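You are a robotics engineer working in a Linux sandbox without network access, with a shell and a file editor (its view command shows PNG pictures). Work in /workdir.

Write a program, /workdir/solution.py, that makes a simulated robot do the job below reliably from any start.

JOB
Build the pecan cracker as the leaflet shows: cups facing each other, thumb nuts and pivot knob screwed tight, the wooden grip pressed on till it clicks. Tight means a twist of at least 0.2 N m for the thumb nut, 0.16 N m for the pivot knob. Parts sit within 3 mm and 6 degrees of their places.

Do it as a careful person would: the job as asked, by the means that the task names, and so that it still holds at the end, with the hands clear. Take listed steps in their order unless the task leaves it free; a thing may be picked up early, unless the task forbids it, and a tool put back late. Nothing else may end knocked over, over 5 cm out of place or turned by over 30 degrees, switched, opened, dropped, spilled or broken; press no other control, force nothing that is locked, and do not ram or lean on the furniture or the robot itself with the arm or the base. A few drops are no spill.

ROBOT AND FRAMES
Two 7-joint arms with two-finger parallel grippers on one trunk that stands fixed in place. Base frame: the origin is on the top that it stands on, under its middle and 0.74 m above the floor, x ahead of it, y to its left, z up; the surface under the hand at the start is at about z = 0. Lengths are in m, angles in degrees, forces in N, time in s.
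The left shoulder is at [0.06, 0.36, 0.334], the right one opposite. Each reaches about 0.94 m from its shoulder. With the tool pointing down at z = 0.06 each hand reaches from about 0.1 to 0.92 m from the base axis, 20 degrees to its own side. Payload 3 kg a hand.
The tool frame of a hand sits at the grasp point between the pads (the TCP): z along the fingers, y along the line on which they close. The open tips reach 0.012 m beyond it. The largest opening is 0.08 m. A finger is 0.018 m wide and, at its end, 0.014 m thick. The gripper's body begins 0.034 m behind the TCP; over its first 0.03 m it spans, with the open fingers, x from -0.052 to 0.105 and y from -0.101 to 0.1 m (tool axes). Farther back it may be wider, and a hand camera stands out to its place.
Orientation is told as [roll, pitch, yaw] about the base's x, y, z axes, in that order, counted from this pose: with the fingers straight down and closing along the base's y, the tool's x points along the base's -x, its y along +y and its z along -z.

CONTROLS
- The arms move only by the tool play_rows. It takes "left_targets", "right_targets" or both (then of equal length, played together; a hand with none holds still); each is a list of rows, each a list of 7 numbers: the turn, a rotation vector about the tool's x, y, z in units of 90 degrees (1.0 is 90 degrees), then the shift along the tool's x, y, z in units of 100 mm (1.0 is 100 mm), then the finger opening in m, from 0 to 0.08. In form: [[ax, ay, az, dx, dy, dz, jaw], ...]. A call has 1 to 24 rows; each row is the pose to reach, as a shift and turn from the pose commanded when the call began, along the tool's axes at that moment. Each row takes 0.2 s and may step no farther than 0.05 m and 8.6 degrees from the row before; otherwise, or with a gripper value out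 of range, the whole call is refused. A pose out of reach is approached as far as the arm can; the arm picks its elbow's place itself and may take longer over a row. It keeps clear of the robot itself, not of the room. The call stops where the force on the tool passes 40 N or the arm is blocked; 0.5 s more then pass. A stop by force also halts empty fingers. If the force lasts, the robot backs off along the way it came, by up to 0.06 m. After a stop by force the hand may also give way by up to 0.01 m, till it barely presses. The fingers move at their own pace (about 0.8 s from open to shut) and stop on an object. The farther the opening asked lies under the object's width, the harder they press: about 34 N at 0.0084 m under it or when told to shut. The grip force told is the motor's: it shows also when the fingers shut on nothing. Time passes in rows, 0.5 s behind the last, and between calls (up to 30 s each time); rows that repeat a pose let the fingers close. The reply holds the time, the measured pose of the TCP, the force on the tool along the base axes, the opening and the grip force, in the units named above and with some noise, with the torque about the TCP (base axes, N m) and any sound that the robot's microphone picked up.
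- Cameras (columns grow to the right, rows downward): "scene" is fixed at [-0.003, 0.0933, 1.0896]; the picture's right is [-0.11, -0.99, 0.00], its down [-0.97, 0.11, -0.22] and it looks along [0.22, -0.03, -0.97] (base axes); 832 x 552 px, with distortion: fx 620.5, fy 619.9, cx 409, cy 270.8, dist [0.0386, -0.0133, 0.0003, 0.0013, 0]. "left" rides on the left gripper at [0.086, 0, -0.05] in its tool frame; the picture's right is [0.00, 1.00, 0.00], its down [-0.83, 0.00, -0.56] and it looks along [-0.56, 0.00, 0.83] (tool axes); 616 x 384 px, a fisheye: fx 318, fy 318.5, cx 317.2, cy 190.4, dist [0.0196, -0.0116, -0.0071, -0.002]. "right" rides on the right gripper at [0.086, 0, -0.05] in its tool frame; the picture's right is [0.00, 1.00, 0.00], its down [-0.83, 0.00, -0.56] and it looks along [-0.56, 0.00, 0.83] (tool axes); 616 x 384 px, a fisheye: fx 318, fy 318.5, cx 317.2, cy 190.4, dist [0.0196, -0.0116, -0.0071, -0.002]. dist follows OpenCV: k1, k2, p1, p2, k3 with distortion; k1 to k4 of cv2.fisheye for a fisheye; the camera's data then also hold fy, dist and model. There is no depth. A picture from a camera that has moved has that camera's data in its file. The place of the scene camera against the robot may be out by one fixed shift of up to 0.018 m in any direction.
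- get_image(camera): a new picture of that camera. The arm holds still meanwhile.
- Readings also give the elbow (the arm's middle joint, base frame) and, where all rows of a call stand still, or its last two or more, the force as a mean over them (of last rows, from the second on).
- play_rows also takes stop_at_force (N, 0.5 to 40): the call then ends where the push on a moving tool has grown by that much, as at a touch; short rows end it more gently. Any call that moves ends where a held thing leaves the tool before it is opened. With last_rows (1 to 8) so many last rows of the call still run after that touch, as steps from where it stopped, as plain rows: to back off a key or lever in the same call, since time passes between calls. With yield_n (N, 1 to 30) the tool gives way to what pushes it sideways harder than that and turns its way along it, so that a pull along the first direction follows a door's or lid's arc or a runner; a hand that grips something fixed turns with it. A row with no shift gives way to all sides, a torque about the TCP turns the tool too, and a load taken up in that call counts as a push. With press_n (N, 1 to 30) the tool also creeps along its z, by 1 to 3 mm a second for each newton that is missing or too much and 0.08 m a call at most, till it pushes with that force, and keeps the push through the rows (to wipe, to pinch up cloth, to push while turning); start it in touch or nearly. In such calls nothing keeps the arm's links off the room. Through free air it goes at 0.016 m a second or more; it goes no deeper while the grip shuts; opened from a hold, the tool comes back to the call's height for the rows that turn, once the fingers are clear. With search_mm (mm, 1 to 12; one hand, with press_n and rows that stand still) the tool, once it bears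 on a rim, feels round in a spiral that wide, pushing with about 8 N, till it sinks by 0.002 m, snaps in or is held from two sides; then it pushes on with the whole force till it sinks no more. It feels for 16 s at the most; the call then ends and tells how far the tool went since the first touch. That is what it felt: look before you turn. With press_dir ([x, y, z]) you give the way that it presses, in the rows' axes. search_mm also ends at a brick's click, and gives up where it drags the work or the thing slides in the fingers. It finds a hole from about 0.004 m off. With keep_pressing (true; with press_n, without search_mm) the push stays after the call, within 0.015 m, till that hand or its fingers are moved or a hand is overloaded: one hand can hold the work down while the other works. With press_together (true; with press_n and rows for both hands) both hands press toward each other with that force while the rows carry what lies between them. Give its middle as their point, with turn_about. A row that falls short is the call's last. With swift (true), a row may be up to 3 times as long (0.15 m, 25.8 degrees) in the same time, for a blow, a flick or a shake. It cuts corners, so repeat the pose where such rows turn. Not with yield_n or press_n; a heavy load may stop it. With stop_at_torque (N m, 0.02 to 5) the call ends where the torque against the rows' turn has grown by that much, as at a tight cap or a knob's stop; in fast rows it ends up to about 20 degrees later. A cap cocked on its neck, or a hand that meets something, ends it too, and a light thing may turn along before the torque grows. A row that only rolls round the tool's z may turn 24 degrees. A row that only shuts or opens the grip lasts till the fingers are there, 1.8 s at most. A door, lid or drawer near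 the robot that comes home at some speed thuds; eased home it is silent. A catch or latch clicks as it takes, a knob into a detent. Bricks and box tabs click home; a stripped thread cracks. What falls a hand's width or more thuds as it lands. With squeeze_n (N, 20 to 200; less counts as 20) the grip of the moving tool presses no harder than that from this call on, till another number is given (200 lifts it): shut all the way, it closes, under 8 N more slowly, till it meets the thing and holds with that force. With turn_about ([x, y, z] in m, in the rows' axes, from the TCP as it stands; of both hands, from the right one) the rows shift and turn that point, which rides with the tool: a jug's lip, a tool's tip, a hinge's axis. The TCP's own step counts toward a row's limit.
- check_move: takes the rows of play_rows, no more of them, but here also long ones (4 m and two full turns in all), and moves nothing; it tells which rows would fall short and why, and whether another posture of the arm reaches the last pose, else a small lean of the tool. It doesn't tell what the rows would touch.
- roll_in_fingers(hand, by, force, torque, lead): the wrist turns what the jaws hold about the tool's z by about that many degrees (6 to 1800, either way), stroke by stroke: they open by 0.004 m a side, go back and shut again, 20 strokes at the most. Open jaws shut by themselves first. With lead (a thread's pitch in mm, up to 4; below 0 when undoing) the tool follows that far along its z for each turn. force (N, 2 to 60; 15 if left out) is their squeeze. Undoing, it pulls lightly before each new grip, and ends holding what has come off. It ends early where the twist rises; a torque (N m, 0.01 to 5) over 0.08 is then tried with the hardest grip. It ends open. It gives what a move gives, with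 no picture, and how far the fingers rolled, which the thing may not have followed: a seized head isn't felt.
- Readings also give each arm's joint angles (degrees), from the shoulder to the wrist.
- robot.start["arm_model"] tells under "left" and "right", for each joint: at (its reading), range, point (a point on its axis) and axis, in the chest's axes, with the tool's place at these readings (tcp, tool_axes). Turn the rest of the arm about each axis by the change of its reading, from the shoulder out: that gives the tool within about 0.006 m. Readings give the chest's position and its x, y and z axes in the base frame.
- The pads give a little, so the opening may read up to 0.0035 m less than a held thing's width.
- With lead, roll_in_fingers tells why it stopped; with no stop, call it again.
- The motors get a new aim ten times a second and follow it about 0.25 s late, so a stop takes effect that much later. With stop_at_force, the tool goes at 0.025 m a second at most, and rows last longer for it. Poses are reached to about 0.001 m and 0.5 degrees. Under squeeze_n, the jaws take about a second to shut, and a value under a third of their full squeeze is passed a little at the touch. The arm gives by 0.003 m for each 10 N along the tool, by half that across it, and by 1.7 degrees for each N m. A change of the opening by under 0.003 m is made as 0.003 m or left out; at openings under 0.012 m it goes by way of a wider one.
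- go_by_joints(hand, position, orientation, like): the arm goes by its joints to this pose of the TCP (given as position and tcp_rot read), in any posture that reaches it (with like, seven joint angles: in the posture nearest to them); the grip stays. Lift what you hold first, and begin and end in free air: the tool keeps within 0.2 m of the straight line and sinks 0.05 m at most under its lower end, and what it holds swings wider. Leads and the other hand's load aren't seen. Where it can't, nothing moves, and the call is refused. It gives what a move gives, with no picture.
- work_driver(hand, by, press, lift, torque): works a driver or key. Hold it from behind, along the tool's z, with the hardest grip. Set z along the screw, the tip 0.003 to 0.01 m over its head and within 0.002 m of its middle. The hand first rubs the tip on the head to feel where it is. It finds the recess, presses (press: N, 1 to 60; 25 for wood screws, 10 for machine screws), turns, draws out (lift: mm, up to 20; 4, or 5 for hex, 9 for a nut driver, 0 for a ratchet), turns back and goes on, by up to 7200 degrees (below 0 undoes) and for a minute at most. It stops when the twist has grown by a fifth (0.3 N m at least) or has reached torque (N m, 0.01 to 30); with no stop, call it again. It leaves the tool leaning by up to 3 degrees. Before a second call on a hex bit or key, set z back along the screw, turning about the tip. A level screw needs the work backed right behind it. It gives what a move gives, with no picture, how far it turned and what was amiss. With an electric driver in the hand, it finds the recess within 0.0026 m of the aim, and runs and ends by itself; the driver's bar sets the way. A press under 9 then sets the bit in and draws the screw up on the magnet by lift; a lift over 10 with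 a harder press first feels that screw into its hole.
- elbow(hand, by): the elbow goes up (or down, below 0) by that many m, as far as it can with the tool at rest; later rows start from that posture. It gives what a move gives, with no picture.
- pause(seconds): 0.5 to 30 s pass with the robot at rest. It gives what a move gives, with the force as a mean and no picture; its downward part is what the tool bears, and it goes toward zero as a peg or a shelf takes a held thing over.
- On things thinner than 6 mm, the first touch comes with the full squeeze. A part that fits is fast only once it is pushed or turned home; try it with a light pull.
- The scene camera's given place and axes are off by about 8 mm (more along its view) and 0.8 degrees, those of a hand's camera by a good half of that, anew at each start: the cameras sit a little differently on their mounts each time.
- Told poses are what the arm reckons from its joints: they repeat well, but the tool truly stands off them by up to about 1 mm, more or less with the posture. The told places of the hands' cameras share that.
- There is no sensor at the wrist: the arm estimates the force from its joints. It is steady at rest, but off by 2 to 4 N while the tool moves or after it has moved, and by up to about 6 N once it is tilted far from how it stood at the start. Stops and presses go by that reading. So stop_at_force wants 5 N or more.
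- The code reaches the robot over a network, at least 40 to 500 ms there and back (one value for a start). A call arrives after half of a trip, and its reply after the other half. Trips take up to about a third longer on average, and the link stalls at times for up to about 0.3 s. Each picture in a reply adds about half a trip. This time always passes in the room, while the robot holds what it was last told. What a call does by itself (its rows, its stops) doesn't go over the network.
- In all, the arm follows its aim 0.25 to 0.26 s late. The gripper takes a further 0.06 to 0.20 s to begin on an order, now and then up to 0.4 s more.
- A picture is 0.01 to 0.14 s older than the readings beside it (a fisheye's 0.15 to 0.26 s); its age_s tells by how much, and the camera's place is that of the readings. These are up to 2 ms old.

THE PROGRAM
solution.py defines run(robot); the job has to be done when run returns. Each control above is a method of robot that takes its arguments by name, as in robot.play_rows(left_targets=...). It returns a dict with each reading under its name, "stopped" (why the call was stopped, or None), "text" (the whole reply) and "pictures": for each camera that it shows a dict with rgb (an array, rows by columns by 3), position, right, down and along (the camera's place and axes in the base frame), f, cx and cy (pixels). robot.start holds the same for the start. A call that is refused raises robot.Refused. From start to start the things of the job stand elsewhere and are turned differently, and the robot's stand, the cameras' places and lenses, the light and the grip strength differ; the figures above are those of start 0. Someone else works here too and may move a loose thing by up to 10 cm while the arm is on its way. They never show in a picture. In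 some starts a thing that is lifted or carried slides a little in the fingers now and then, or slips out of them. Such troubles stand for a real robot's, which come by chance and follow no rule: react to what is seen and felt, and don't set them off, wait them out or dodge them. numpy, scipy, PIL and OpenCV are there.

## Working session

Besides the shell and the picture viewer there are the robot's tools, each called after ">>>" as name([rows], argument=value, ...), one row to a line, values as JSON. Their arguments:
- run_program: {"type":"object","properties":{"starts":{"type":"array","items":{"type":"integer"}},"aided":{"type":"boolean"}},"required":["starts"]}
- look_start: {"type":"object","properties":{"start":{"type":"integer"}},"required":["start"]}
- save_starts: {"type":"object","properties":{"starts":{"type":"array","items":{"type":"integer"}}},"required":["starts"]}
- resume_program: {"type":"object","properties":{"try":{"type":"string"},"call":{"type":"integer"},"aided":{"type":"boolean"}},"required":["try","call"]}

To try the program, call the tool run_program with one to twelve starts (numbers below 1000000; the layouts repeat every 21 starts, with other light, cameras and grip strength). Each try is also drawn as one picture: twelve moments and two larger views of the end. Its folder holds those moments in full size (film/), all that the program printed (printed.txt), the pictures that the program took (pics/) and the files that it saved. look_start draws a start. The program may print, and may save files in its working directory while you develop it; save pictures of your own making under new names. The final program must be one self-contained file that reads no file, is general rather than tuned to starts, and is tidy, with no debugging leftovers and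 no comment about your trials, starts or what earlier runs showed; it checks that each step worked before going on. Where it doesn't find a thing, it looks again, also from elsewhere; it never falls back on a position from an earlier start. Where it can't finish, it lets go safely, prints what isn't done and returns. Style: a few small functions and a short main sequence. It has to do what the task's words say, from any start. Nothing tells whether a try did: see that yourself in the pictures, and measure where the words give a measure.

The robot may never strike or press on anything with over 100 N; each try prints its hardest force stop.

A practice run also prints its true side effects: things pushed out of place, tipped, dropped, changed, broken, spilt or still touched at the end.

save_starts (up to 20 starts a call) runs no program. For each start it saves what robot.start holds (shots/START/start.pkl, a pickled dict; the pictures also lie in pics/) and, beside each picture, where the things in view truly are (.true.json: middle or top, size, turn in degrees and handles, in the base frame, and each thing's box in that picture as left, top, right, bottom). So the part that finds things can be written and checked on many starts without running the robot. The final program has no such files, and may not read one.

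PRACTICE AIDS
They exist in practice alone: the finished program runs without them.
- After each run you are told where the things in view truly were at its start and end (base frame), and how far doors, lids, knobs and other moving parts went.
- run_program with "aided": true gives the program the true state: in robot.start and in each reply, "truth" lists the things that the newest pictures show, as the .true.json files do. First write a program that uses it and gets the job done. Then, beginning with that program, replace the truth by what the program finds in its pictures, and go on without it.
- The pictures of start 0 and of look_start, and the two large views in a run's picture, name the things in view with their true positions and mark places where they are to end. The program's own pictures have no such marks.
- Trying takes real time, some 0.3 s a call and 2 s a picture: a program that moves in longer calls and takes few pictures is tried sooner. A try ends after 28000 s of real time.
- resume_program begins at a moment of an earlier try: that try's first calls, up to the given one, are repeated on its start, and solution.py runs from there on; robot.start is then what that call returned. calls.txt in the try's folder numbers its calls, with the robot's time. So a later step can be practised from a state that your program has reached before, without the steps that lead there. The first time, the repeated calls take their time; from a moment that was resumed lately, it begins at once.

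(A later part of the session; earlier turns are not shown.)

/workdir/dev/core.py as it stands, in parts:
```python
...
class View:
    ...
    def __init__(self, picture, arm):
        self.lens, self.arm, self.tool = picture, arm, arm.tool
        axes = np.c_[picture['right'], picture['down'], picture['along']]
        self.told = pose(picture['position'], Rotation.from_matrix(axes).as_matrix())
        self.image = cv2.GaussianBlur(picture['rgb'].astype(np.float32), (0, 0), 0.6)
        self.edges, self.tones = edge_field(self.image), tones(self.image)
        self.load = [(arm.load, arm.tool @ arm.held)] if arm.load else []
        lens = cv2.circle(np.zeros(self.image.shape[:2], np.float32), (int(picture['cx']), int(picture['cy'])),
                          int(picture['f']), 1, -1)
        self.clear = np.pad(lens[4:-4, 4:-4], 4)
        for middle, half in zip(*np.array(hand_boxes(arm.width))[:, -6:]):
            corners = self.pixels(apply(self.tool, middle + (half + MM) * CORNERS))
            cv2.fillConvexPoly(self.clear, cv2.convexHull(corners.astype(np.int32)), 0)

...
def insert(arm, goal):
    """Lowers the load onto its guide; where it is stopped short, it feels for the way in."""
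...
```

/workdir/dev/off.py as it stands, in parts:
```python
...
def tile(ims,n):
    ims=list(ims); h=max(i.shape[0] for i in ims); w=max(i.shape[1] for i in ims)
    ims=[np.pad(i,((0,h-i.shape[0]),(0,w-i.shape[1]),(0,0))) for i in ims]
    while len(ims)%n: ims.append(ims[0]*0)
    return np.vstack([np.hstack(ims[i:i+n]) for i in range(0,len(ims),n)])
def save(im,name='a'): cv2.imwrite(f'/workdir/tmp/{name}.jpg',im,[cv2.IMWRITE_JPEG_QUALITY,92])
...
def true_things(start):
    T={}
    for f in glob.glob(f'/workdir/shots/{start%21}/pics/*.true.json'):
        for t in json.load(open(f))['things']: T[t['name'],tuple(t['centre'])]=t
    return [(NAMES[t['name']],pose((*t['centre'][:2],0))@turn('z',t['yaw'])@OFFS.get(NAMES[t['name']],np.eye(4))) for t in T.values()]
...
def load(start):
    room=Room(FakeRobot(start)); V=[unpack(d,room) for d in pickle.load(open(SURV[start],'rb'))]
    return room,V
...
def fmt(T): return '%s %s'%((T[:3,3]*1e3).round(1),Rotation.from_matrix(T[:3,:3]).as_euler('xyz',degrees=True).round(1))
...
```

View /workdir/runs/031_start112/film.png

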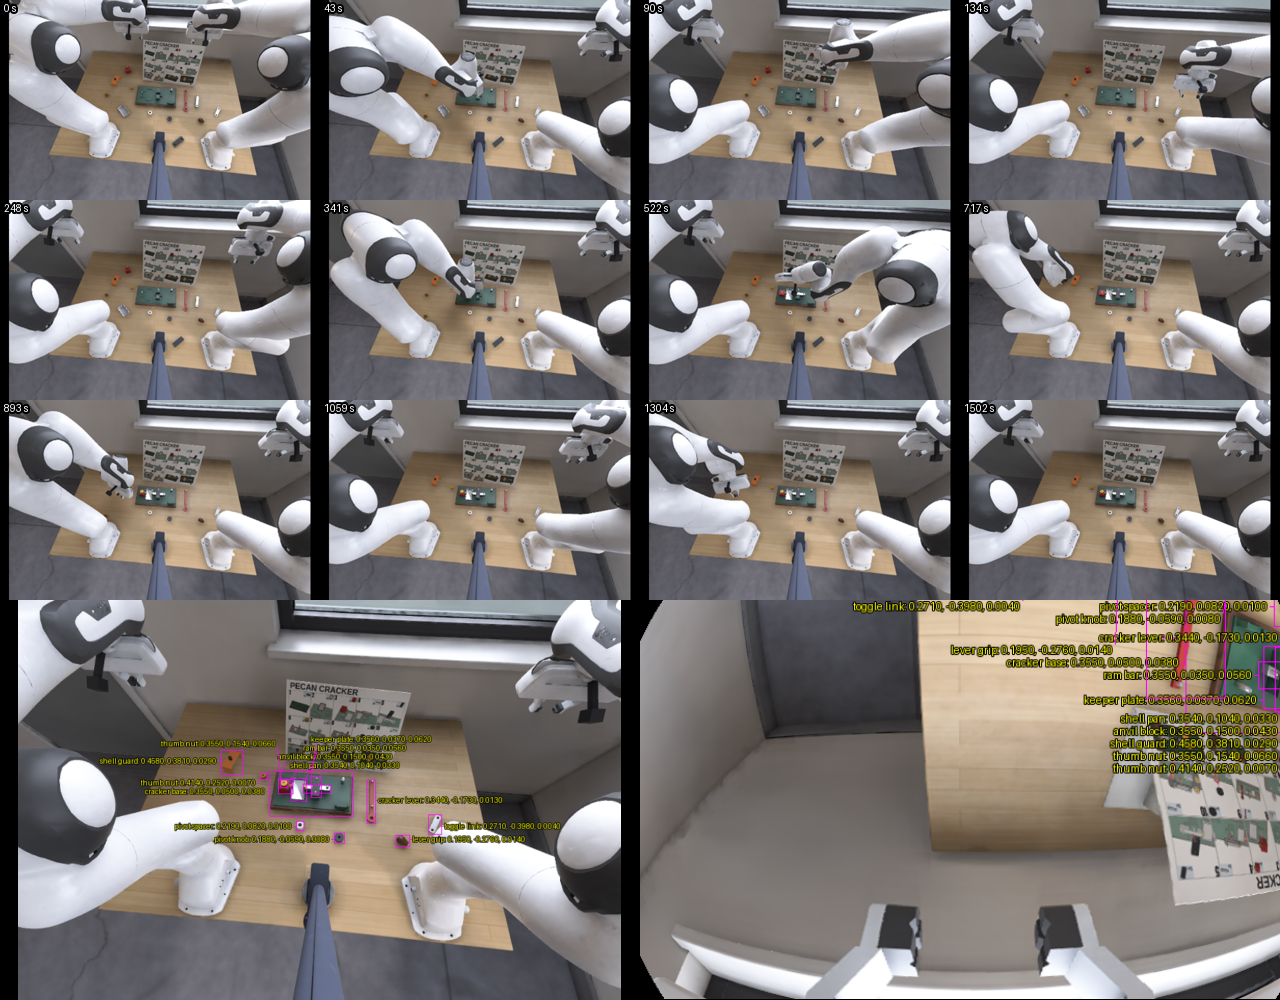

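```bash
cd /workdir && cat > tmp/q.py <<'E'
import sys; sys.path.insert(0,'dev')
from off import *
for st in (7,6):
    print(st)
    for n,T in true_things(st): print('  ',n,fmt(T))
E
python3 tmp/q.py; cat src/f_find.py; sed -n 1,2000p runs/031_start112/calls.txt | awk '$4!="pause"{printf "%s:%s ",$1,substr($4,1,2)}' | head -c 5000
```

```text
7
   base [355.  50.   0.] [  0.   0. -90.]
   shell pan [221. 276.   0.] [  0.   0. 135.]
   anvil [578.4 310.    0. ] [ 0.  0. 23.]
   ram [ 336.  -255.4    0. ] [  0.   0. 173.]
   keeper plate [  42. -121.    0.] [ 0.  0. 42.]
   spacer [219.  82.   0.] [  0.   0. 155.]
   lever [ 272.  -172.7    0. ] [ 0.  0. 89.]
   toggle link [ 271. -398.    0.] [  0.   0. -27.]
   shell guard [458. 381.   0.] [   0.    0. -104.]
   thumb nut [333. 430.   0.] [  0.   0. -36.]
   thumb nut [166. 392.   0.] [  0.   0. 158.]
   thumb nut [414. 252.   0.] [  0.   0. -10.]
   pivot knob [188. -59.   0.] [  0.   0. -63.]
   grip [ 195. -276.    0.] [ 0.  0. 57.]
   leaflet [583. -40.   0.] [  0.   0. -94.]
6
   base [351. -22.   0.] [  0.   0. -93.]
   shell pan [ 30. 213.   0.] [  0.   0. 122.]
   anvil [252.3 175.6   0. ] [  0.   0. -19.]
   ram [ 91.5 117.9   0. ] [   0.    0. -155.]
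   keeper plate [ 234. -259.    0.] [ 0.  0. -2.]
   spacer [489. -98.   0.] [  0.   0. 132.]
   lever [ 306.1 -303.8    0. ] [ 0.  0. 93.]
   toggle link [ 255. -423.    0.] [  0.   0. 173.]
   shell guard [495. 299.   0.] [  0.   0. 134.]
   thumb nut [414. 175.   0.] [0. 0. 1.]
   thumb nut [347. 182.   0.] [ 0.  0. 88.]
   thumb nut [368. 318.   0.] [  0.   0. 125.]
   pivot knob [101. -79.   0.] [  0.   0. 120.]
   grip [ 454. -405.    0.] [  0.   0. 118.]
   leaflet [639.  22.   0.] [  0.   0. -86.]
# ---------------------------------------------------------------- finding things

LOOKOUTS = [(0.46, 0.14, 0, 34), (0.25, 0.14, -20, 34), (0.14, 0.13, -55, 45), (0.29, 0.38, 0, 42),
            (0.22, 0.56, 40, 40), (0.48, 0.45, 0, 34)]
PLATE = Thing('plate', Model([box(0, 0, 279.6, 139.7, 22, 27)], spacing=4 * MM), 'green', TWO_WAYS)


def find_base(room):
    """Finds the base and the leaflet from high above."""
    views = []
    for count, (x, y) in enumerate(((0.44, 0.15), (0.44, -0.1), (0.35, -0.3), (0.35, 0.3))):
        views += room.look_from([Way(room.arms[y < -0.2], hand_pose((x, y, 0.36), 0, 22))])
        if count == 0 or not views:
            continue
        best = {}
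        for thing in (room.base, room.leaflet):
            guesses = proposals(thing, thing.lying, views, 3)
            best[thing] = max((fit(thing, T, nearest(views, thing, T, 1), (6, 6, 5), (0, 0, 2), room.fitted())
                               for T in guesses[:1] + [guesses[0] @ turn('z', 180)] * (thing is room.base)),
                              key=lambda found: found[1])
        if min(support for _, support in best.values()) > 0.4:
            room.set_base(shift(z=-best[room.base][0][2, 3] / MM) @ best[room.base][0])
            room.leaflet.pose = shift(z=-best[room.leaflet][0][2, 3] / MM) @ best[room.leaflet][0]
            return
    raise Trouble('the base or the leaflet is not to be seen')


def base_views(room, arm):
    """Pictures of the base from four sides."""
    views = []
    for k, quarter in enumerate((-90, 0, 90, 180)):
        point = apply(room.base.pose, (0.04 * (-1) ** (k // 2), 0, 0.14))
        x, y, _ = point - arm.pivots[0]
        yaw = np.degrees(np.arctan2(y, x)) - arm.sign * quarter
        steps = (0, 0, 0), (-0.03, 0, 0.03), (0.04, 0, 0.03), (0, -0.06 * arm.sign, 0.02)
        views += room.look_from([Way(arm, hand_pose(point + step, yaw), cost=rank) for rank, step in enumerate(steps)])
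    return views


def table_views(room, arm, lookouts=LOOKOUTS, height=0.22):
    return [view for x, y, yaw, tilt in lookouts
            for view in room.look_from([Way(arm, hand_pose((x, arm.sign * y, height), arm.sign * yaw, tilt))])]


def close_views(room, point):
    """Two pictures of a point, from different sides."""
    point, views = np.r_[point[:2], np.clip(point[2] + 0.025, 0.03, 0.055)], []

    def wish(arm, yaw, tilt, distance):
        goal = hand_pose(point, yaw, tilt) @ shift(x=-25, z=-distance)
        alike = sum(max(0, 75 - angle(inv(view.tool) @ goal)) for view in views)
        return Way(arm, goal, cost=10 * norm(arm.tool[:3, 3] - point) + angle(inv(arm.tool) @ goal) / 60
                   + alike / 10 + abs(tilt) / 15 + distance / 20)

    for _ in range(2):
        views += room.look_from(*([wish(arm, yaw, *stance) for yaw in range(0, 360, 20)
                                   for stance in ((0, 80), (0, 125), (30, 110), (-20, 110), (40, 170))] for arm in room.arms))
    return views


def calibrate(room, arm, views):
    """Fits the base's pose and the camera's mount to the views; returns the support."""
    spread = np.r_[spread_of((10, 10, 0), (0, 0, 3)), spread_of(8, 1)]
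    for thing, pictures, reaches in ((PLATE, [view.stencil('green') for view in views], (30, 24, 16, 12, 8, 5, 3)),
                                     (room.base, views, (5, 4, 3, 2, 2))):
        x, support = align(thing, pictures, lambda view, x: inv(view.camera @ nudge(x[6:])) @ room.base.pose @ nudge(x),
                           spread, reaches=reaches, search=False)
        room.base.pose, arm.mount = room.base.pose @ nudge(x), arm.mount @ nudge(x[6:])
    return support


def sightings(room, part, views, guesses, mm=(2, 2, 0.3), degrees=(0, 0, 4)):
    """The guesses fitted to the views: a list of (merit, pose), the best first."""
    others, found = room.built(), []
    for guess in guesses:
        close = nearest(views, part, guess)
        T, _ = fit(part, guess, close, mm, degrees, others)
        if room.is_free(part, T):
            found.append((merit_of(part, T, close, others), T))
    return sorted(found, key=lambda item: -item[0])


def spot(room, part, views):
    """Looks for a part that lies as it should."""
    found = sightings(room, part, views, proposals(part, part.lying, views, 6))
    part.pose = next((T for merit, T in found if merit > 0.5), None)


def spot_all(room, parts, views):
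    """Finds loose parts; for those that these views miss it looks from higher up."""
    for part in parts:
        part.pose = None
    for part in parts:
        spot(room, part, views)
    missing = [part for part in parts if part.pose is None]
    if missing:
        views = views + [view for arm in room.arms for view in table_views(room, arm, height=0.3)]
        for part in missing:
            spot(room, part, views)


def survey(room):
    """Calibrates both cameras and finds what lies on the table."""
    for arm in room.arms:
        arm.move(shift(-40, 0, 70) @ arm.tool)
    find_base(room)
    views = []
    for arm in room.arms:
        for attempt in range(3):
            close, wide = base_views(room, arm), table_views(room, arm)
            if len(close) > 2 and calibrate(room, arm, close + wide) > 0.5:
                break
            arm.mount = np.eye(4)
            find_base(room)
        else:
            raise Trouble('a camera could not be calibrated')
        views += wide
    room.leaflet.pose = fit(room.leaflet, room.leaflet.pose, views, (5, 5, 0), (0, 0, 1))[0]
    spot_all(room, room.parts, views)


def likeliest(part, views, found):
    """Of the sightings at the best place, the one that accounts for the most edges; in doubt it has not toppled."""
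    top, best = max(found, key=lambda item: item[0], default=(0, None))
    if top <= 0:
        return 0, None
    close = nearest(views, part, best)

    def evidence(item):
        merit, T = item
        if merit < top - 0.2 or part.error(T, best)[0] > 20:
            return -np.inf
        edges = sum(Outline(view, part, lambda x: inv(view.camera) @ T, np.zeros(1), ()).weights.sum() for view in close)
        return edges * (merit - top / 2 - (0.03 if part.fallen else 0.1) * (part.lean(-T[2, :3]) > 5))

    return max(found, key=evidence)


def best_sighting(room, part, views, cells, guesses=()):
    """The merit and the pose of a part that may lie on any side, on the table or on the base, flat or aslant."""
    guesses = list(guesses)
    for lying, height in itertools.product(part.rests(), (0, 27, 39, 57)):
        guesses += [T for T in proposals(part, shift(z=height) @ lying, views, 3 if height else 4, cells)
                    if not height or (abs(apply(inv(room.base.pose) @ T, part.model.middle)) < (0.17, 0.1, 1)).all()]
    found, middle = sightings(room, part, views, guesses, (2, 2, 0.5)), pose(part.model.middle)
    found += sightings(room, part, views, [T @ middle @ turn('x', 180) @ inv(middle) for _, T in found[:2]], (2, 2, 0.5))
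    for count, degrees, doubt in ((4, (0, 0, 4), 0.03), (8, 10, 0.07), (3, 10, 0.07)):
        found.sort(key=lambda item: -item[0])
        freer = sightings(room, part, views, [T for _, T in found[:count]], (3, 3, 7), degrees)
        found += [(merit - doubt, T) for merit, T in freer]
    return likeliest(part, views, [(merit - 0.2 * (not room.is_resting(part, T)), T) for merit, T in found])


def inspect(room, part, T, views):
    """Takes a close look at where the part is thought to be, and returns whether it is there."""
    for _ in range(3):
        point = apply(T, part.model.middle)
        views = close_views(room, point) + views
        merit, T = best_sighting(room, part, views, patch(point, 0.14), [T, room.seat(part)])
        if merit < 0.4:
            return False
        if norm(apply(T, part.model.middle) - point) < 0.03:
            break
    part.pose = T
    part.fallen |= part.lean(part.down()) > 5
    return True


def seek(room, part):
    """Looks for a part where it was last, and then from more and more places."""
    last, views = room.seat(part) if part.pose is None else part.pose, []
    if inspect(room, part, last, []):
        return
    places = [(arm, lookout, height) for height in (0.2, 0.3) for arm in room.arms for lookout in LOOKOUTS]
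    places.sort(key=lambda p: norm((p[1][0] - 0.04, p[0].sign * p[1][1]) - last[:2, 3]) + 10 * p[2])
    for count, (arm, lookout, height) in enumerate(places, 1):
        views += table_views(room, arm, [lookout], height)
        if count in (2, 5, 12, 24) and views:
            merit, T = best_sighting(room, part, views, patch(last[:3, 3], 0.12 * count))
            if merit > 0.3 and inspect(room, part, T, views):
                return
    raise Trouble('it is nowhere to be seen')


def check_base(room, views):
    """Fits the base anew, since it may have been pushed."""
    if not views:
        raise Trouble('the base cannot be looked at')
    for mm, degrees, enough in ((1.5, 0.7, 0.4), (8, 4, 0.33)):
        T, support = fit(room.base, room.base.pose, views, (mm, mm, 0.7), (0.05, 0.05, degrees), room.fitted())
        room.base_lost = support < enough
        if not room.base_lost:
            return room.set_base(T)
    raise Trouble('the base is not where it was')
1:pl 2:pl 3:go 4:go 6:ge 7:go 9:ge 10:go 11:go 13:ge 14:go 16:ge 17:go 19:ge 20:go 22:ge 23:go 24:go 26:ge 27:go 29:ge 30:go 32:ge 33:go 34:go 36:ge 37:go 38:go 40:ge 41:go 42:go 44:ge 45:go 46:go 47:go 48:go 49:go 51:ge 52:go 54:ge 55:go 57:ge 58:go 60:ge 61:go 62:go 64:ge 65:go 67:ge 68:go 70:ge 71:go 72:go 74:ge 75:go 76:go 78:ge 79:go 80:go 82:ge 83:go 84:go 85:go 86:go 88:ge 89:go 91:ge 92:go 94:ge 95:go 96:go 98:ge 99:go 100:go 102:ge 103:go 104:go 106:ge 107:go 108:go 109:go 111:ge 112:go 114:ge 115:go 117:ge 118:go 119:go 121:ge 122:go 123:go 125:ge 126:go 127:go 129:ge 130:go 131:go 132:go 133:pl 135:ge 136:pl 137:pl 139:ge 140:pl 141:pl 142:pl 143:pl 144:pl 146:ge 147:pl 148:go 149:go 150:go 152:ge 153:pl 154:pl 155:pl 156:pl 157:pl 158:go 159:go 160:go 161:pl 163:ge 164:pl 165:pl 167:ge 168:pl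 169:pl 171:ge 172:pl 173:go 174:go 175:go 177:ge 178:pl 180:ge 181:pl 182:pl 183:pl 184:pl 185:pl 186:pl 187:pl 188:pl 189:go 191:ge 192:go 194:ge 195:go 196:go 197:pl 199:ge 200:pl 201:pl 203:ge 204:pl 205:pl 207:ge 208:pl 209:go 210:go 212:ge 213:pl 215:ge 216:pl 217:pl 218:pl 219:pl 220:pl 221:pl 222:pl 223:go 225:ge 226:go 228:ge 229:go 230:go 231:pl 233:ge 234:pl 235:pl 237:ge 238:pl 239:pl 240:pl 241:pl 243:ge 244:pl 245:go 246:go 247:go 249:ge 250:pl 251:pl 252:pl 253:pl 255:ge 256:pl 257:pl 258:pl 259:pl 260:pl 261:pl 262:pl 263:go 265:ge 266:go 268:ge 269:go 270:go 271:go 272:go 273:go 274:go 275:go 276:go 277:go 278:go 279:go 280:go 281:go 282:go 283:go 284:go 285:pl 287:ge 288:pl 289:pl 291:ge 292:pl 293:pl 295:ge 296:pl 297:go 298:go 299:go 300:go 301:go 302:go 303:go 304:go 305:go 307:ge 308:pl 309:pl 310:pl 311:pl 312:go 313:pl 315:ge 316:pl 317:pl 319:ge 320:pl 321:pl 323:ge 324:pl 325:go 326:go 328:ge 329:pl 331:ge 332:pl 333:pl 334:pl 335:pl 336:pl 337:pl 338:go 340:ge 341:go 343:ge 344:go 345:go 346:go 347:go 348:go 349:pl 351:ge 352:pl 353:pl 355:ge 356:pl 357:pl 358:pl 360:ge 361:pl 362:go 364:ge 365:pl 366:pl 367:pl 368:pl 369:go 370:pl 372:ge 373:pl 374:pl 376:ge 377:pl 378:pl 380:ge 381:pl 382:go 383:go 384:go 386:ge 387:pl 389:ge 390:pl 391:pl 392:pl 393:pl 394:pl 395:pl 396:pl 397:pl 398:pl 399:pl 400:pl 401:pl 402:pl 403:pl 404:pl 405:pl 406:pl 407:pl 408:pl 409:pl 410:pl 411:pl 412:pl 413:pl 414:pl 415:pl 416:pl 417:pl 418:pl 419:pl 420:pl 421:pl 422:pl 423:pl 424:pl 425:pl 426:pl 427:pl 428:pl 429:pl 430:pl 431:pl 432:pl 433:pl 434:pl 435:pl 436:pl 437:pl 438:pl 439:pl 440:pl 441:ro 442:pl 443:go 445:ge 446:go 448:ge 449:go 450:go 451:pl 453:ge 454:pl 455:pl 457:ge 458:pl 459:pl 460:pl 461:pl 462:pl 463:pl 464:pl 465:pl 466:go 468:ge 469:go 470:go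 472:ge 473:go 475:ge 476:go 477:go 479:ge 480:go 481:go 483:ge 484:go 486:ge 487:go 489:ge 490:go 491:go 493:ge 494:go 495:go 497:ge 498:go 499:go 501:ge 502:go 503:go 504:go 505:go 507:ge 508:go 510:ge 511:go 513:ge 514:go 515:go 517:ge 518:go 519:go 521:ge 522:go 523:go 525:ge 526:go 527:go 528:go 530:ge 531:go 532:go 534:ge 535:go 536:go 537:go 539:ge 540:go 541:go 543:ge 544:go 545:go 547:ge 548:go 549:go 550:go 552:ge 553:go 554:go 556:ge 557:go 559:ge 560:go 562:ge 563:go 564:go 566:ge 567:go 568:go 570:ge 571:go 572:go 574:ge 575:go 576:go 577:go 578:go 580:ge 581:go 583:ge 584:go 586:ge 587:go 588:go 590:ge 591:go 592:go 594:ge 595:go 596:go 598:ge 599:go 600:go 601:go 602:go 603:go 604:go 606:ge 607:go 608:go 610:ge 611:go 613:ge 614:go 615:go 616:go 617:go 618:go 619:go 620:go 622:ge 623:go 625:ge 626:go 627:go 629:ge 630:go 631:go 632:go 634:ge 635:go 637:ge 638:go 640:ge 641:go 642:go 644:ge 645:go 646:go 648:ge 649:go 650:go 652:ge 653:go 654:go 655:go 656:go 658:ge 659:go 661:ge 662:go 664:ge 665:go 666:go 668:ge 669:go 670:go 672:ge 673:go 674:go 676:ge 677:go 678:go 679:go 680:go 682:ge 683:go 684:go 685:go 687:ge 688:go 689:go 691:ge 692:go 693:go 695:ge 696:go 697:go 699:ge 700:go 701:go 703:ge 704:go 705:go 
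```

```bash
cd /workdir && ls runs/031_start112/pics | grep png | awk -F_ '$1>440 && $1<490' | tr '\n' ' '; cat > tmp/q.py <<'E'
import sys; sys.path.insert(0,'dev')
from off import *
fs=[f for f in sorted(glob.glob('runs/031_start112/pics/*.png')) if 450<int(f.split('/')[-1].split('_')[0])<485]
ims=[]
for f in fs[:6]:
    j=json.load(open(f[:-4]+'.json')); print(f,j['position'],j['along'])
    im=cv2.imread(f)[::-1,::-1].copy(); cv2.putText(im,f.split('/')[-1],(5,20),0,.6,(0,0,255),2); ims.append(im)
save(tile(ims,2))
E
python3 tmp/q.py; sed -n 449,467p runs/031_start112/calls.txt
```

```text
449 893.3 s go_by_joints
450 895.3 s go_by_joints
451 896.6 s play_rows
452 898.0 s pause
453 898.5 s get_image
454 900.2 s play_rows
455 904.1 s play_rows
456 905.5 s pause
457 906.0 s get_image
458 907.4 s play_rows
459 908.6 s play_rows
460 909.8 s play_rows
461 911.0 s play_rows
462 912.7 s play_rows
463 914.7 s play_rows
464 915.9 s play_rows
465 921.5 s play_rows
466 923.3 s go_by_joints
467 924.7 s pauseTraceback (most recent call last):
  File "/workdir/tmp/q.py", line 8, in <module>
    save(tile(ims,2))
         ~~~~^^^^^^^
  File "/workdir/dev/off.py", line 12, in tile
    ims=list(ims); h=max(i.shape[0] for i in ims); w=max(i.shape[1] for i in ims)
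                     ~~~^^^^^^^^^^^^^^^^^^^^^^^^^
ValueError: max() iterable argument is empty
```

View /workdir/tmp/a.jpg

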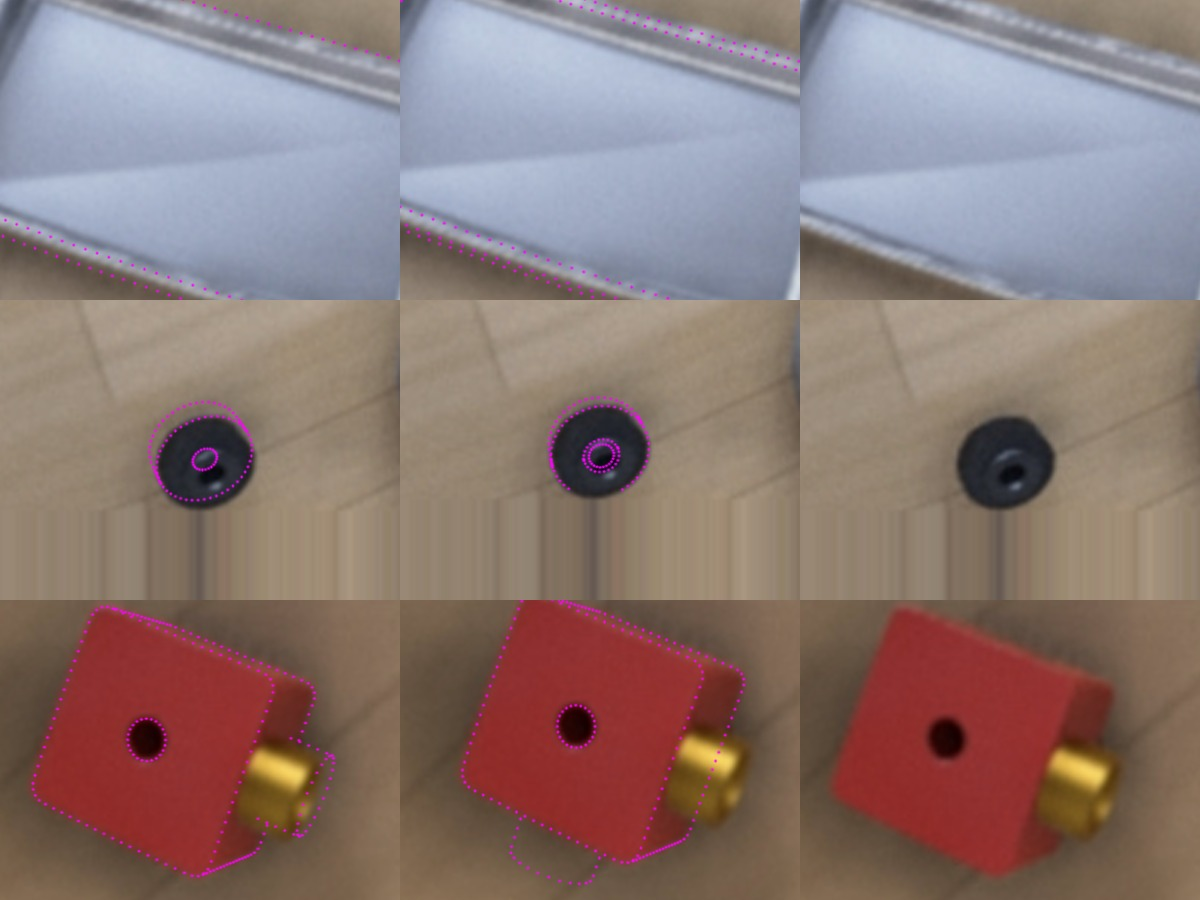

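```bash
cd /workdir && ls runs/031_start112/pics | grep png | tr '\n' ' '; python3 dev/build.py dev/spy.py; cat src/i_fit.py src/b_parts.py
```

```text
000_left.png 000_right.png 000_scene.png 007_left.png 011_left.png 016_left.png 020_left.png 024_left.png 028_left.png 034_left.png 037_left.png 041_left.png 046_left.png 051_left.png 056_left.png 065_right.png 069_right.png 073_right.png 077_right.png 082_right.png 085_right.png 089_right.png 094_right.png 098_right.png 103_right.png 110_left.png 114_left.png 117_left.png 122_left.png 126_left.png 131_left.png 136_right.png 140_right.png 143_right.png 147_right.png 152_right.png 156_right.png 164_left.png 168_left.png 176_left.png 183_left.png 195_left.png 200_left.png 204_left.png 211_left.png 214_left.png 226_left.png 229_left.png 235_left.png 239_left.png 243_left.png 249_left.png 252_left.png 263_left.png 266_left.png 272_left.png 276_left.png 282_left.png 289_left.png 295_left.png 306_left.png 309_left.png 329_right.png 333_right.png 338_right.png 350_right.png 359_right.png 363_right.png 367_right.png 373_right.png 376_right.png 385_right.png 389_right.png 397_left.png 401_left.png 406_left.png 411_left.png 419_left.png 424_left.png 428_left.png 434_left.png 437_left.png 496_left.png 499_left.png 505_left.png 509_left.png 520_left.png 524_left.png 528_left.png 532_left.png 536_left.png 539_left.png 542_left.png 546_left.png 550_left.png 555_left.png 561_right.png 564_right.png 567_right.png 571_right.png 575_right.png 579_right.png 585_left.png 589_left.png 594_left.png 598_left.png 603_left.png 608_left.png 612_left.png 615_left.png 618_left.png 622_left.png 626_left.png 631_left.png 637_right.png 640_right.png 643_right.png 647_right.png 651_right.png 655_right.png 664_right.png 668_right.png 671_right.png 680_left.png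 684_left.png 688_left.png 693_left.png 696_left.png 699_left.png 703_left.png 707_left.png 711_left.png 717_right.png 721_right.png 724_right.png 728_right.png 732_right.png 736_right.png 742_left.png 747_left.png 752_left.png 756_left.png 760_left.png 764_left.png 1863 lines
# ---------------------------------------------------------------- fitting parts

def aim(room, arm):
    """Brings the load just over its guide, and returns the tool's pose for the seat."""
    part = arm.load
    way = room.go(seat_ways(room, arm, part, Hold(inv(arm.held), arm.width), -1))
    views = []
    for height in (4, 2):
        views.append(arm.look())
        if check_hold(arm, views[-1]) < 0.35 or angle(inv(way.goal) @ room.seat(part) @ way.hold @ inv(arm.held)) > 12:
            raise Trouble('it sits askew in the fingers')
        check_base(room, views)
        if part.guide == 'shell pan':
            pan = room.part(part.guide)
            pan.pose = fit(pan, pan.pose, views, (1, 1, 0.2), (0, 0, 0.5), room.built())[0]
        goal = room.target(part) @ way.hold @ inv(arm.held)
        arm.move(shift(z=part.entry + height) @ goal, 0.5, step=3, stop_at_force=TOUCH)
    return goal


def height_over(arm, goal):
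    return (arm.tool[2, 3] - goal[2, 3]) / MM


def lower(arm, goal, below, step, force):
    """Goes down to so many mm below the goal, or until the push has grown by the force."""
    return arm.play(arm.rows(shift(z=-height_over(arm, goal) - below) @ arm.tool, step), stop_at_force=force)


def insert(arm, goal):
    """Lowers the load onto its guide; where it is stopped short, it feels for the way in."""
    for leeway in (0, 0.4, 0.8):
        lower(arm, goal, 2, 1 if arm.load.pitch else 2, TOUCH)
        if height_over(arm, goal) < arm.load.short + leeway:
            return
        arm.play(arm.rows(arm.tool, 1), press_n=8, search_mm=3, press_dir=(-arm.tool[2, :3]).tolist())
    raise Trouble('it does not go in')


def settle(arm, mm):
    """Rubs the load to and fro under a light push, so that it drops in all round."""
    arm.play([[0, 0, 0, x * mm / 100, y * mm / 100, 0, 0] for x, y in ((1, 0), (-1, 0), (0, 1), (0, -1), (0, 0))
              for _ in range(4)], press_n=6)


def press_on(arm, goal):
    """Pushes the load home, harder each time, until it has clicked."""
    for force in (10, 16, 24, 34):
        if not arm.snapped:
            lower(arm, goal, force / 3, 1, force)


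def centre(room, arm):
    """Shifts the seated load along the base to its very place."""
    part = arm.load
    goal = min((room.seat(part) @ other @ inv(arm.held) for other in part.turns), key=lambda T: angle(inv(T) @ arm.tool))
    goal = goal if part.turns is not ANY_WAY else pose((room.seat(part) - arm.tool @ arm.held)[:3, 3]) @ arm.tool
    arm.slide(shift(z=height_over(arm, goal)) @ goal, 1, stop_at_force=TOUCH)
    return goal


def screw(room, arm, goal):
    """Turns the load down its thread, stroke by stroke, until the fingers slip on it and it proves tight."""
    part, needed = arm.load, 360 * height_over(arm, goal) / arm.load.pitch
    yaws = open_yaws(room, arm, part)

    def rewind(spare=0):
        arm.jaws(part.width + 6)
        arm.roll(spare - free_turn(arm, yaws, arm.tool, arm.q, -1))
        arm.move(screwing_pose(room, part, heading(arm.tool @ DOWN)), 1.2, stop_at_force=15)

    def stroke(most):
        rewind()
        degrees = min(most, free_turn(arm, yaws, arm.tool, arm.q))
        if degrees < 40:
            raise Trouble('there is no room to turn it')
        arm.jaws(0)
        if abs(arm.width - part.width) > 4.5:
            raise Trouble('it is not on its thread')
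        arm.roll(degrees)
        return degrees

    turned = free_turn(arm, yaws, arm.tool, arm.q)
    arm.roll(turned, press_n=4)
    arm.load, part.pose = None, room.seat(part)
    while turned < needed + 1500:
        turned += stroke(360)
        if turned > needed + (-600 if arm.twist > 0.2 else 300):
            stroke(40)
            rewind(15)
            reply = arm.call('roll_in_fingers', hand=arm.side, by=45, force=60, torque=0.25, lead=part.pitch)
            if 'torque asked for' in reply['text']:
                return
    raise Trouble('it does not get tight')


def measure(room, part):
    """Finds how a part sits at its seat: level and where it was left, unless the pictures clearly say otherwise."""
    seat, others = room.seat(part), room.built()
    views = close_views(room, apply(seat, part.model.middle))
    check_base(room, views)
    left = pose(part.pose[:3, 3]) @ turn('z', heading(part.pose))
    fits = [(fit(part, T, views, mm, degrees, others), doubt) for T, mm, degrees, doubt in
            ((left, (1, 1, 0.5), (0, 0, 1), 0), (left, 3, (0, 0, 3), 0.03), (left, 3, 4, 0.1), (seat, 4, (0, 0, 3), 0.1))]
    (T, _), _ = max(fits, key=lambda item: item[0][1] - item[1])
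    if merit_of(part, T, views, others) < 0.35:
        raise Trouble('it is not at its seat')
    part.pose = shift(z=max(0, room.seat(part)[2, 3] - T[2, 3]) / MM) @ T


def is_caught(room, part):
    """Whether a part is down in its guide, on its thread or on its pin."""
    height = (part.middle() - apply(room.seat(part), part.model.middle))[2] / MM
    return (part.is_near(part.pose, room.seat(part), 12 if part.pitch else 18, 20) and between(part.down(), -UP) < 4
            and -3 < height < (part.entry if part.pitch or part.clicks else 2))


def install(room, part):
    """Takes a part from wherever it is to its seat, makes it fast, and checks that it is there."""
    if part.pose is None:
        seek(room, part)
    again = is_caught(room, part)
    if again:
        arm = pick(room, part, regrip_ways(room, part))
        goal = centre(room, arm)
    else:
        arm = fetch(room, part)
        arm.snapped = False
        goal = aim(room, arm)
        insert(arm, goal)
    if part.pitch:
        screw(room, arm, goal)
    elif part.clicks:
        press_on(arm, goal)
        if not (arm.snapped or again):
            raise Trouble('it does not click')
        centre(room, arm)
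    elif part.name == 'shell pan':
        settle(arm, 2)
        centre(room, arm)
    let_go(arm, part.entry + 30)
    measure(room, part)
    if not is_caught(room, part) or part.pose[2, 3] > room.seat(part)[2, 3] + 2.5 * MM:
        raise Trouble('it is not down in its seat')
    part.fitted = True
    true_up(room, part, False)


def stray(room, part):
    """How many mm a fitted part stands aside of its place, at its middle or where it is to guide another."""
    points = [part.model.middle] + [(inv(part.seat) @ other.seat)[:3, 3] for other in room.parts if other.guide == part.name]
    return norm((apply(part.pose, points) - apply(room.seat(part), points))[:, :2], axis=1).max() / MM


def true_up(room, part, look=True):
    """Sets a fitted part right if it stands off its place."""
    if look:
        measure(room, part)
    for limit in (1.6, 1.9, 2.2, 2.8):
        if part.pitch or stray(room, part) < limit and part.is_near(part.pose, room.seat(part), 4, 4):
            return
        ways = regrip_ways(room, part)
        if not ways and part.is_near(part.pose, room.seat(part), 3, 5):
            return
        arm = pick(room, part, ways)
        centre(room, arm)
        let_go(arm, part.entry + 30)
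        measure(room, part)
    raise Trouble('it stands off its place')
# ---------------------------------------------------------------- the kit

ONE_WAY = [np.eye(4)]
TWO_WAYS = [turn('z', a) for a in (0, 180)]
ANY_WAY = [turn('z', a) for a in range(0, 360, 15)]


@dataclass(eq=False)
class Thing:
    name: str
    model: Model
    colour: str                     # of its first solids, one word each
    turns: list                     # the turns about its z that leave it alike
    seat: np.ndarray = None         # its place on the base
    entry: float = 0                # how far over its seat it meets its guide, mm
    pinch: tuple = None             # x, y, z of the finger tips as it lies, when it is taken to be fitted, mm
    yaws: tuple = (0,)              # the hand's yaws that suit the pinch
    width: float = 0                # between the jaws, mm
    short: float = 1.5              # how far over its seat it may stop when it is put on, mm
    pitch: float = 0                # of its thread, mm
    clicks: bool = False            # whether it is pressed on
    guide: str = None               # the part that it goes on, where that has play
    needs: tuple = ()               # the parts that have to stand right for it
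    lying: np.ndarray = field(default_factory=lambda: np.eye(4))    # how it has to lie to be taken and fitted
    pose: np.ndarray = None
    fitted: bool = False
    fallen: bool = False            # whether it may have toppled

    def lies_on_side(self):
        return self.lying[2, 2] < 0.9

    def middle(self):
        return apply(self.pose, self.model.middle)

    def down(self):
        return -self.pose[2, :3]

    def righted(self, down):
        """The nearest direction of its own that points down when it lies as it should."""
        return unit(down * (1, 1, 0)) if self.lies_on_side() else 0 * down - UP

    def lean(self, down):
        return between(down, self.righted(down))

    def squared(self):
        """As it lies, but at the origin, and turned square to the axes unless it is round from above."""
        T = self.model.resting(self.down())
        return turn('z', heading(self.pose @ inv(T)) * (self.turns is ANY_WAY and abs(T[2, 2]) > 0.9)) @ T

    def rests(self):
        """How it may lie after a fall: on each of its sides that differ, the right one first."""
        downs = [UP, -UP, (1, 0, 0), (0, 1, 0), (-1, 0, 0), (0, -1, 0)][:{1: 6, 2: 4}.get(len(self.turns), 3)]
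        downs = np.array(downs[len(self.model.solids) == 1:])
        return [self.lying] + [self.model.resting(down) for down in downs if self.lean(down) > 1]

    def error(self, T, target):
        """How far one pose is from another, in mm and degrees, leaving out turns that make no difference."""
        off = inv(target) @ T
        distance = norm(apply(off, self.model.middle) - self.model.middle) / MM
        if self.turns is ANY_WAY:
            return distance, between(off[2, :3], UP)
        return distance, min(angle(off @ other) for other in self.turns)

    def is_near(self, T, target, mm, degrees):
        return all(np.less(self.error(T, target), (mm, degrees)))


def holes(height, d, *places):
    return [(level(circle(x, y, d), z), normal) for x, y in places for z, normal in ((0, -UP), (height, UP))]


def ring(d, height, hole, boss=0):
    return Model([rod(0, 0, d, boss, height)] + [rod(0, 0, 12, 0, boss)] * (boss > 0), holes(height, hole, (0, 0)))


def cup(x0, x1, z):
    return apply(shift(z=z) @ turn('y', 90), rod(0, 0, 17.7, x0, x1))


def base_model():
    solids = [box(0, 0, 300, 160, 0, 19), box(0, 0, 279.6, 139.7, 19, 27), box(18.3, 0, 52.5, 19, 27, 38.6),
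              pin(-104.1, 0, 6, 27, 68.5, 1.9, 4.1), rod(110, 42, 12, 27, 57), pin(110, 42, 7.6, 57, 66.8, 1.9, 6),
              box(110, -60, 38.8, 11.7, 27, 47)]
    for s in (-1, 1):
        solids += [box(12.9, s * 24.75, 29.6, 30.1, 27, 57.3), pin(12.9, s * 28, 6, 57.3, 76, 1.9, 4.1),
                   box(-106.2, s * 23.25, 35.2, 4.5, 27, 31.6), box(-54.1, s * 48.6, 35.4, 4.6, 27, 31.6),
                   box(-81.6, s * 37, 2.3, 11.4, 27, 31.6), box(-26.6, s * 37, 2.3, 11.4, 27, 31.6),
                   box(110 + s * 22.1, -60, 5.4, 11.7, 27, 54.8)]
    return Model(solids, spacing=3 * MM)


def leaflet_model():
    sheet = apply(shift(y=-96) @ turn('x', 55), box(0, 161, 420, 322, -2, 0))
    return Model([sheet], spacing=8 * MM)


def kit():
    """The parts in the leaflet's order."""
    bead = np.stack([level(rectangle(0, 0, 47.5 + 2.6 * np.cos(a), 87.5 + 2.6 * np.cos(a), 4.5), 10 + 1.3 * np.sin(a))
                     for a in np.radians((-60, -20, 20, 60, 90))])
    pan = Model([bead, box(0, 0, 48.4, 88.2, 0, 9, 4)], [(level(rectangle(0, 0, 45.5, 85.5, 2.6), 11.3), UP)])
    anvil = Model([box(0, 0, 40, 40, 0, 32, 3.2), cup(20, 30, 20.6)], holes(32, 7.9, (0, 0)))
    ram = Model([box(0, 0, 89, 17.7, 0, 18), cup(-54.7, -44.5, 9), pin(34.8, 0, 8, 18, 34.2, 3.2, 3.9)])
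    keeper = Model([box(0, 0, 30, 80, 0, 8, 3)], holes(8, 7.8, (0, -28), (0, 28)))
    lever = Model([box(0, -86, 15.7, 148, 0, 10), rod(0, 0, 32, 0, 10)]
                  + [pin(0, y, 8, 10, 26, 3.3, 3.8) for y in (-42, -150)], holes(10, 12.8, (0, 0)))
    link = Model([box(0, 0, 75, 20, 0, 8, 5)], holes(8, 9.5, (-27.5, 0), (27.5, 0)))
    grip = Model([lathe(0, 0, (8, 17.6), (15, 23.2), (22, 28), (32.3, 27.6), (39, 18)), rod(0, 0, 17.8, 0, 14)],
                 holes(0, 9, (0, 0))[:1])
    guard = Model([box(0, 0, 41, 81, 40.5, 42.5), rod(0, 0, 13.7, 42.5, 56.7)]
                  + [box(0, y, 41, 2, 0, 40.5) for y in (-39.5, 39.5)])
    nuts = [Thing('thumb nut', ring(25.6, 14, 6.4, 4), 'brass', ANY_WAY, seat, entry, (0, 0, 3), (0,), 26, entry - 0.7, 1)
            for seat, entry in ((shift(-104.1, 0, 59), 9.5), (shift(12.9, 28, 65.7), 10.3),
                                (shift(12.9, -28, 65.7), 10.3))]
    return [
        Thing('shell pan', pan, 'steel', TWO_WAYS, shift(-54.1, 0, 27), 5, (0, 18, 6.5), (90,), 50),
        Thing('anvil', anvil, 'red brass', ONE_WAY, shift(-104.1, 0, 27), 41.5, (0, 0, 14), (0, 180), 40),
        Thing('ram', ram, 'steel brass', ONE_WAY, shift(20.2, 0, 38.6), 19, (20, 0, 4), (0, 180), 18),
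        Thing('keeper plate', keeper, 'black', TWO_WAYS, shift(12.9, 0, 57.7), 19, (0, 0, 2), (90,), 30),
        *nuts,
        Thing('spacer', ring(28, 20, 12.9), 'white', ANY_WAY, shift(110, 42, 27), 40, (0, 0, 9), (0,), 28),
        Thing('lever', lever, 'red', ONE_WAY, shift(110, 42, 47), 20, (0, -66, 2), (90, -90), 16),
        Thing('pivot knob', ring(33.6, 15, 8.5, 4), 'black', ANY_WAY, shift(110, 42, 57), 9.8, (0, 0, 3), (0,), 34,
              9.1, 1.25),
        Thing('toggle link', link, 'steel', TWO_WAYS, shift(82.5, 0, 57), 16, (0, 0, 2), (0,), 20,
              needs=('ram', 'lever')),
        Thing('grip', grip, 'brown', ANY_WAY, shift(110, -108, 57), 18, (4, 0, 3), (0,), 28, 10, clicks=True,
              guide='lever', needs=('lever',), lying=shift(z=14) @ turn('y', 90) @ shift(z=-20)),
        Thing('shell guard', guard, 'orange', TWO_WAYS, shift(-54.1, 0, 31), 8, (0, 0, 45), (0, 45, 90, 135), 14, 5,
              guide='shell pan', needs=('ram',))]
```

>>> run_program(starts=[112], aided=true)

```text
start 112: the program ran to its end; ended at 2288 s after 1143 calls; force stops 0; side effects: none; picture: runs/032_start112/film.png
truly, at the start (base frame, m): cracker base middle [0.355, 0.05, 0.038], turned -90.0 degrees; shell pan middle [0.221, 0.276, 0.006], turned 135.0 degrees; anvil block middle [0.582, 0.312, 0.016], turned 23.0 degrees; ram bar middle [0.341, -0.256, 0.017], turned 173.0 degrees; keeper plate middle [0.042, -0.121, 0.004], turned 42.0 degrees; pivot spacer middle [0.219, 0.082, 0.01], turned 155.0 degrees; cracker lever middle [0.344, -0.173, 0.013], turned 89.0 degrees; toggle link middle [0.271, -0.398, 0.004], turned -27.0 degrees; shell guard middle [0.458, 0.381, 0.029], turned -104.0 degrees; thumb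 nut middle [0.333, 0.43, 0.007], turned -36.0 degrees; thumb nut middle [0.414, 0.252, 0.007], turned -10.0 degrees; pivot knob middle [0.188, -0.059, 0.008], turned -63.0 degrees; lever grip middle [0.195, -0.276, 0.014], turned -123.0 degrees; leaflet middle [0.583, -0.04, 0.133], turned -94.0 degrees
truly, at the end (base frame, m): cracker base middle [0.354, 0.05, 0.038], turned -90.0 degrees; shell pan middle [0.354, 0.104, 0.033], turned -90.0 degrees; anvil block middle [0.355, 0.148, 0.043], turned -89.0 degrees; ram bar middle [0.355, 0.036, 0.056], turned -91.0 degrees; keeper plate middle [0.354, 0.037, 0.062], turned 90.0 degrees; pivot spacer middle [0.397, -0.06, 0.037], turned 96.0 degrees; cracker lever middle [0.325, -0.06, 0.06], turned -90.0 degrees; toggle link middle [0.355, -0.032, 0.061], turned 90.0 degrees; shell guard middle [0.355, 0.105, 0.06], turned -90.0 degrees; thumb nut middle [0.355, 0.154, 0.066], turned 135.0 degrees; thumb nut middle [0.382, 0.037, 0.073], turned -31.0 degrees; thumb nut middle [0.326, 0.037, 0.073], turned 52.0 degrees; pivot knob middle [0.396, -0.06, 0.065], turned 43.0 degrees; lever grip middle [0.247, -0.059, 0.077], turned -60.0 degrees
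lever: it is not where it was
lever: it slipped out of the fingers
toggle link: it slipped out of the fingers
```

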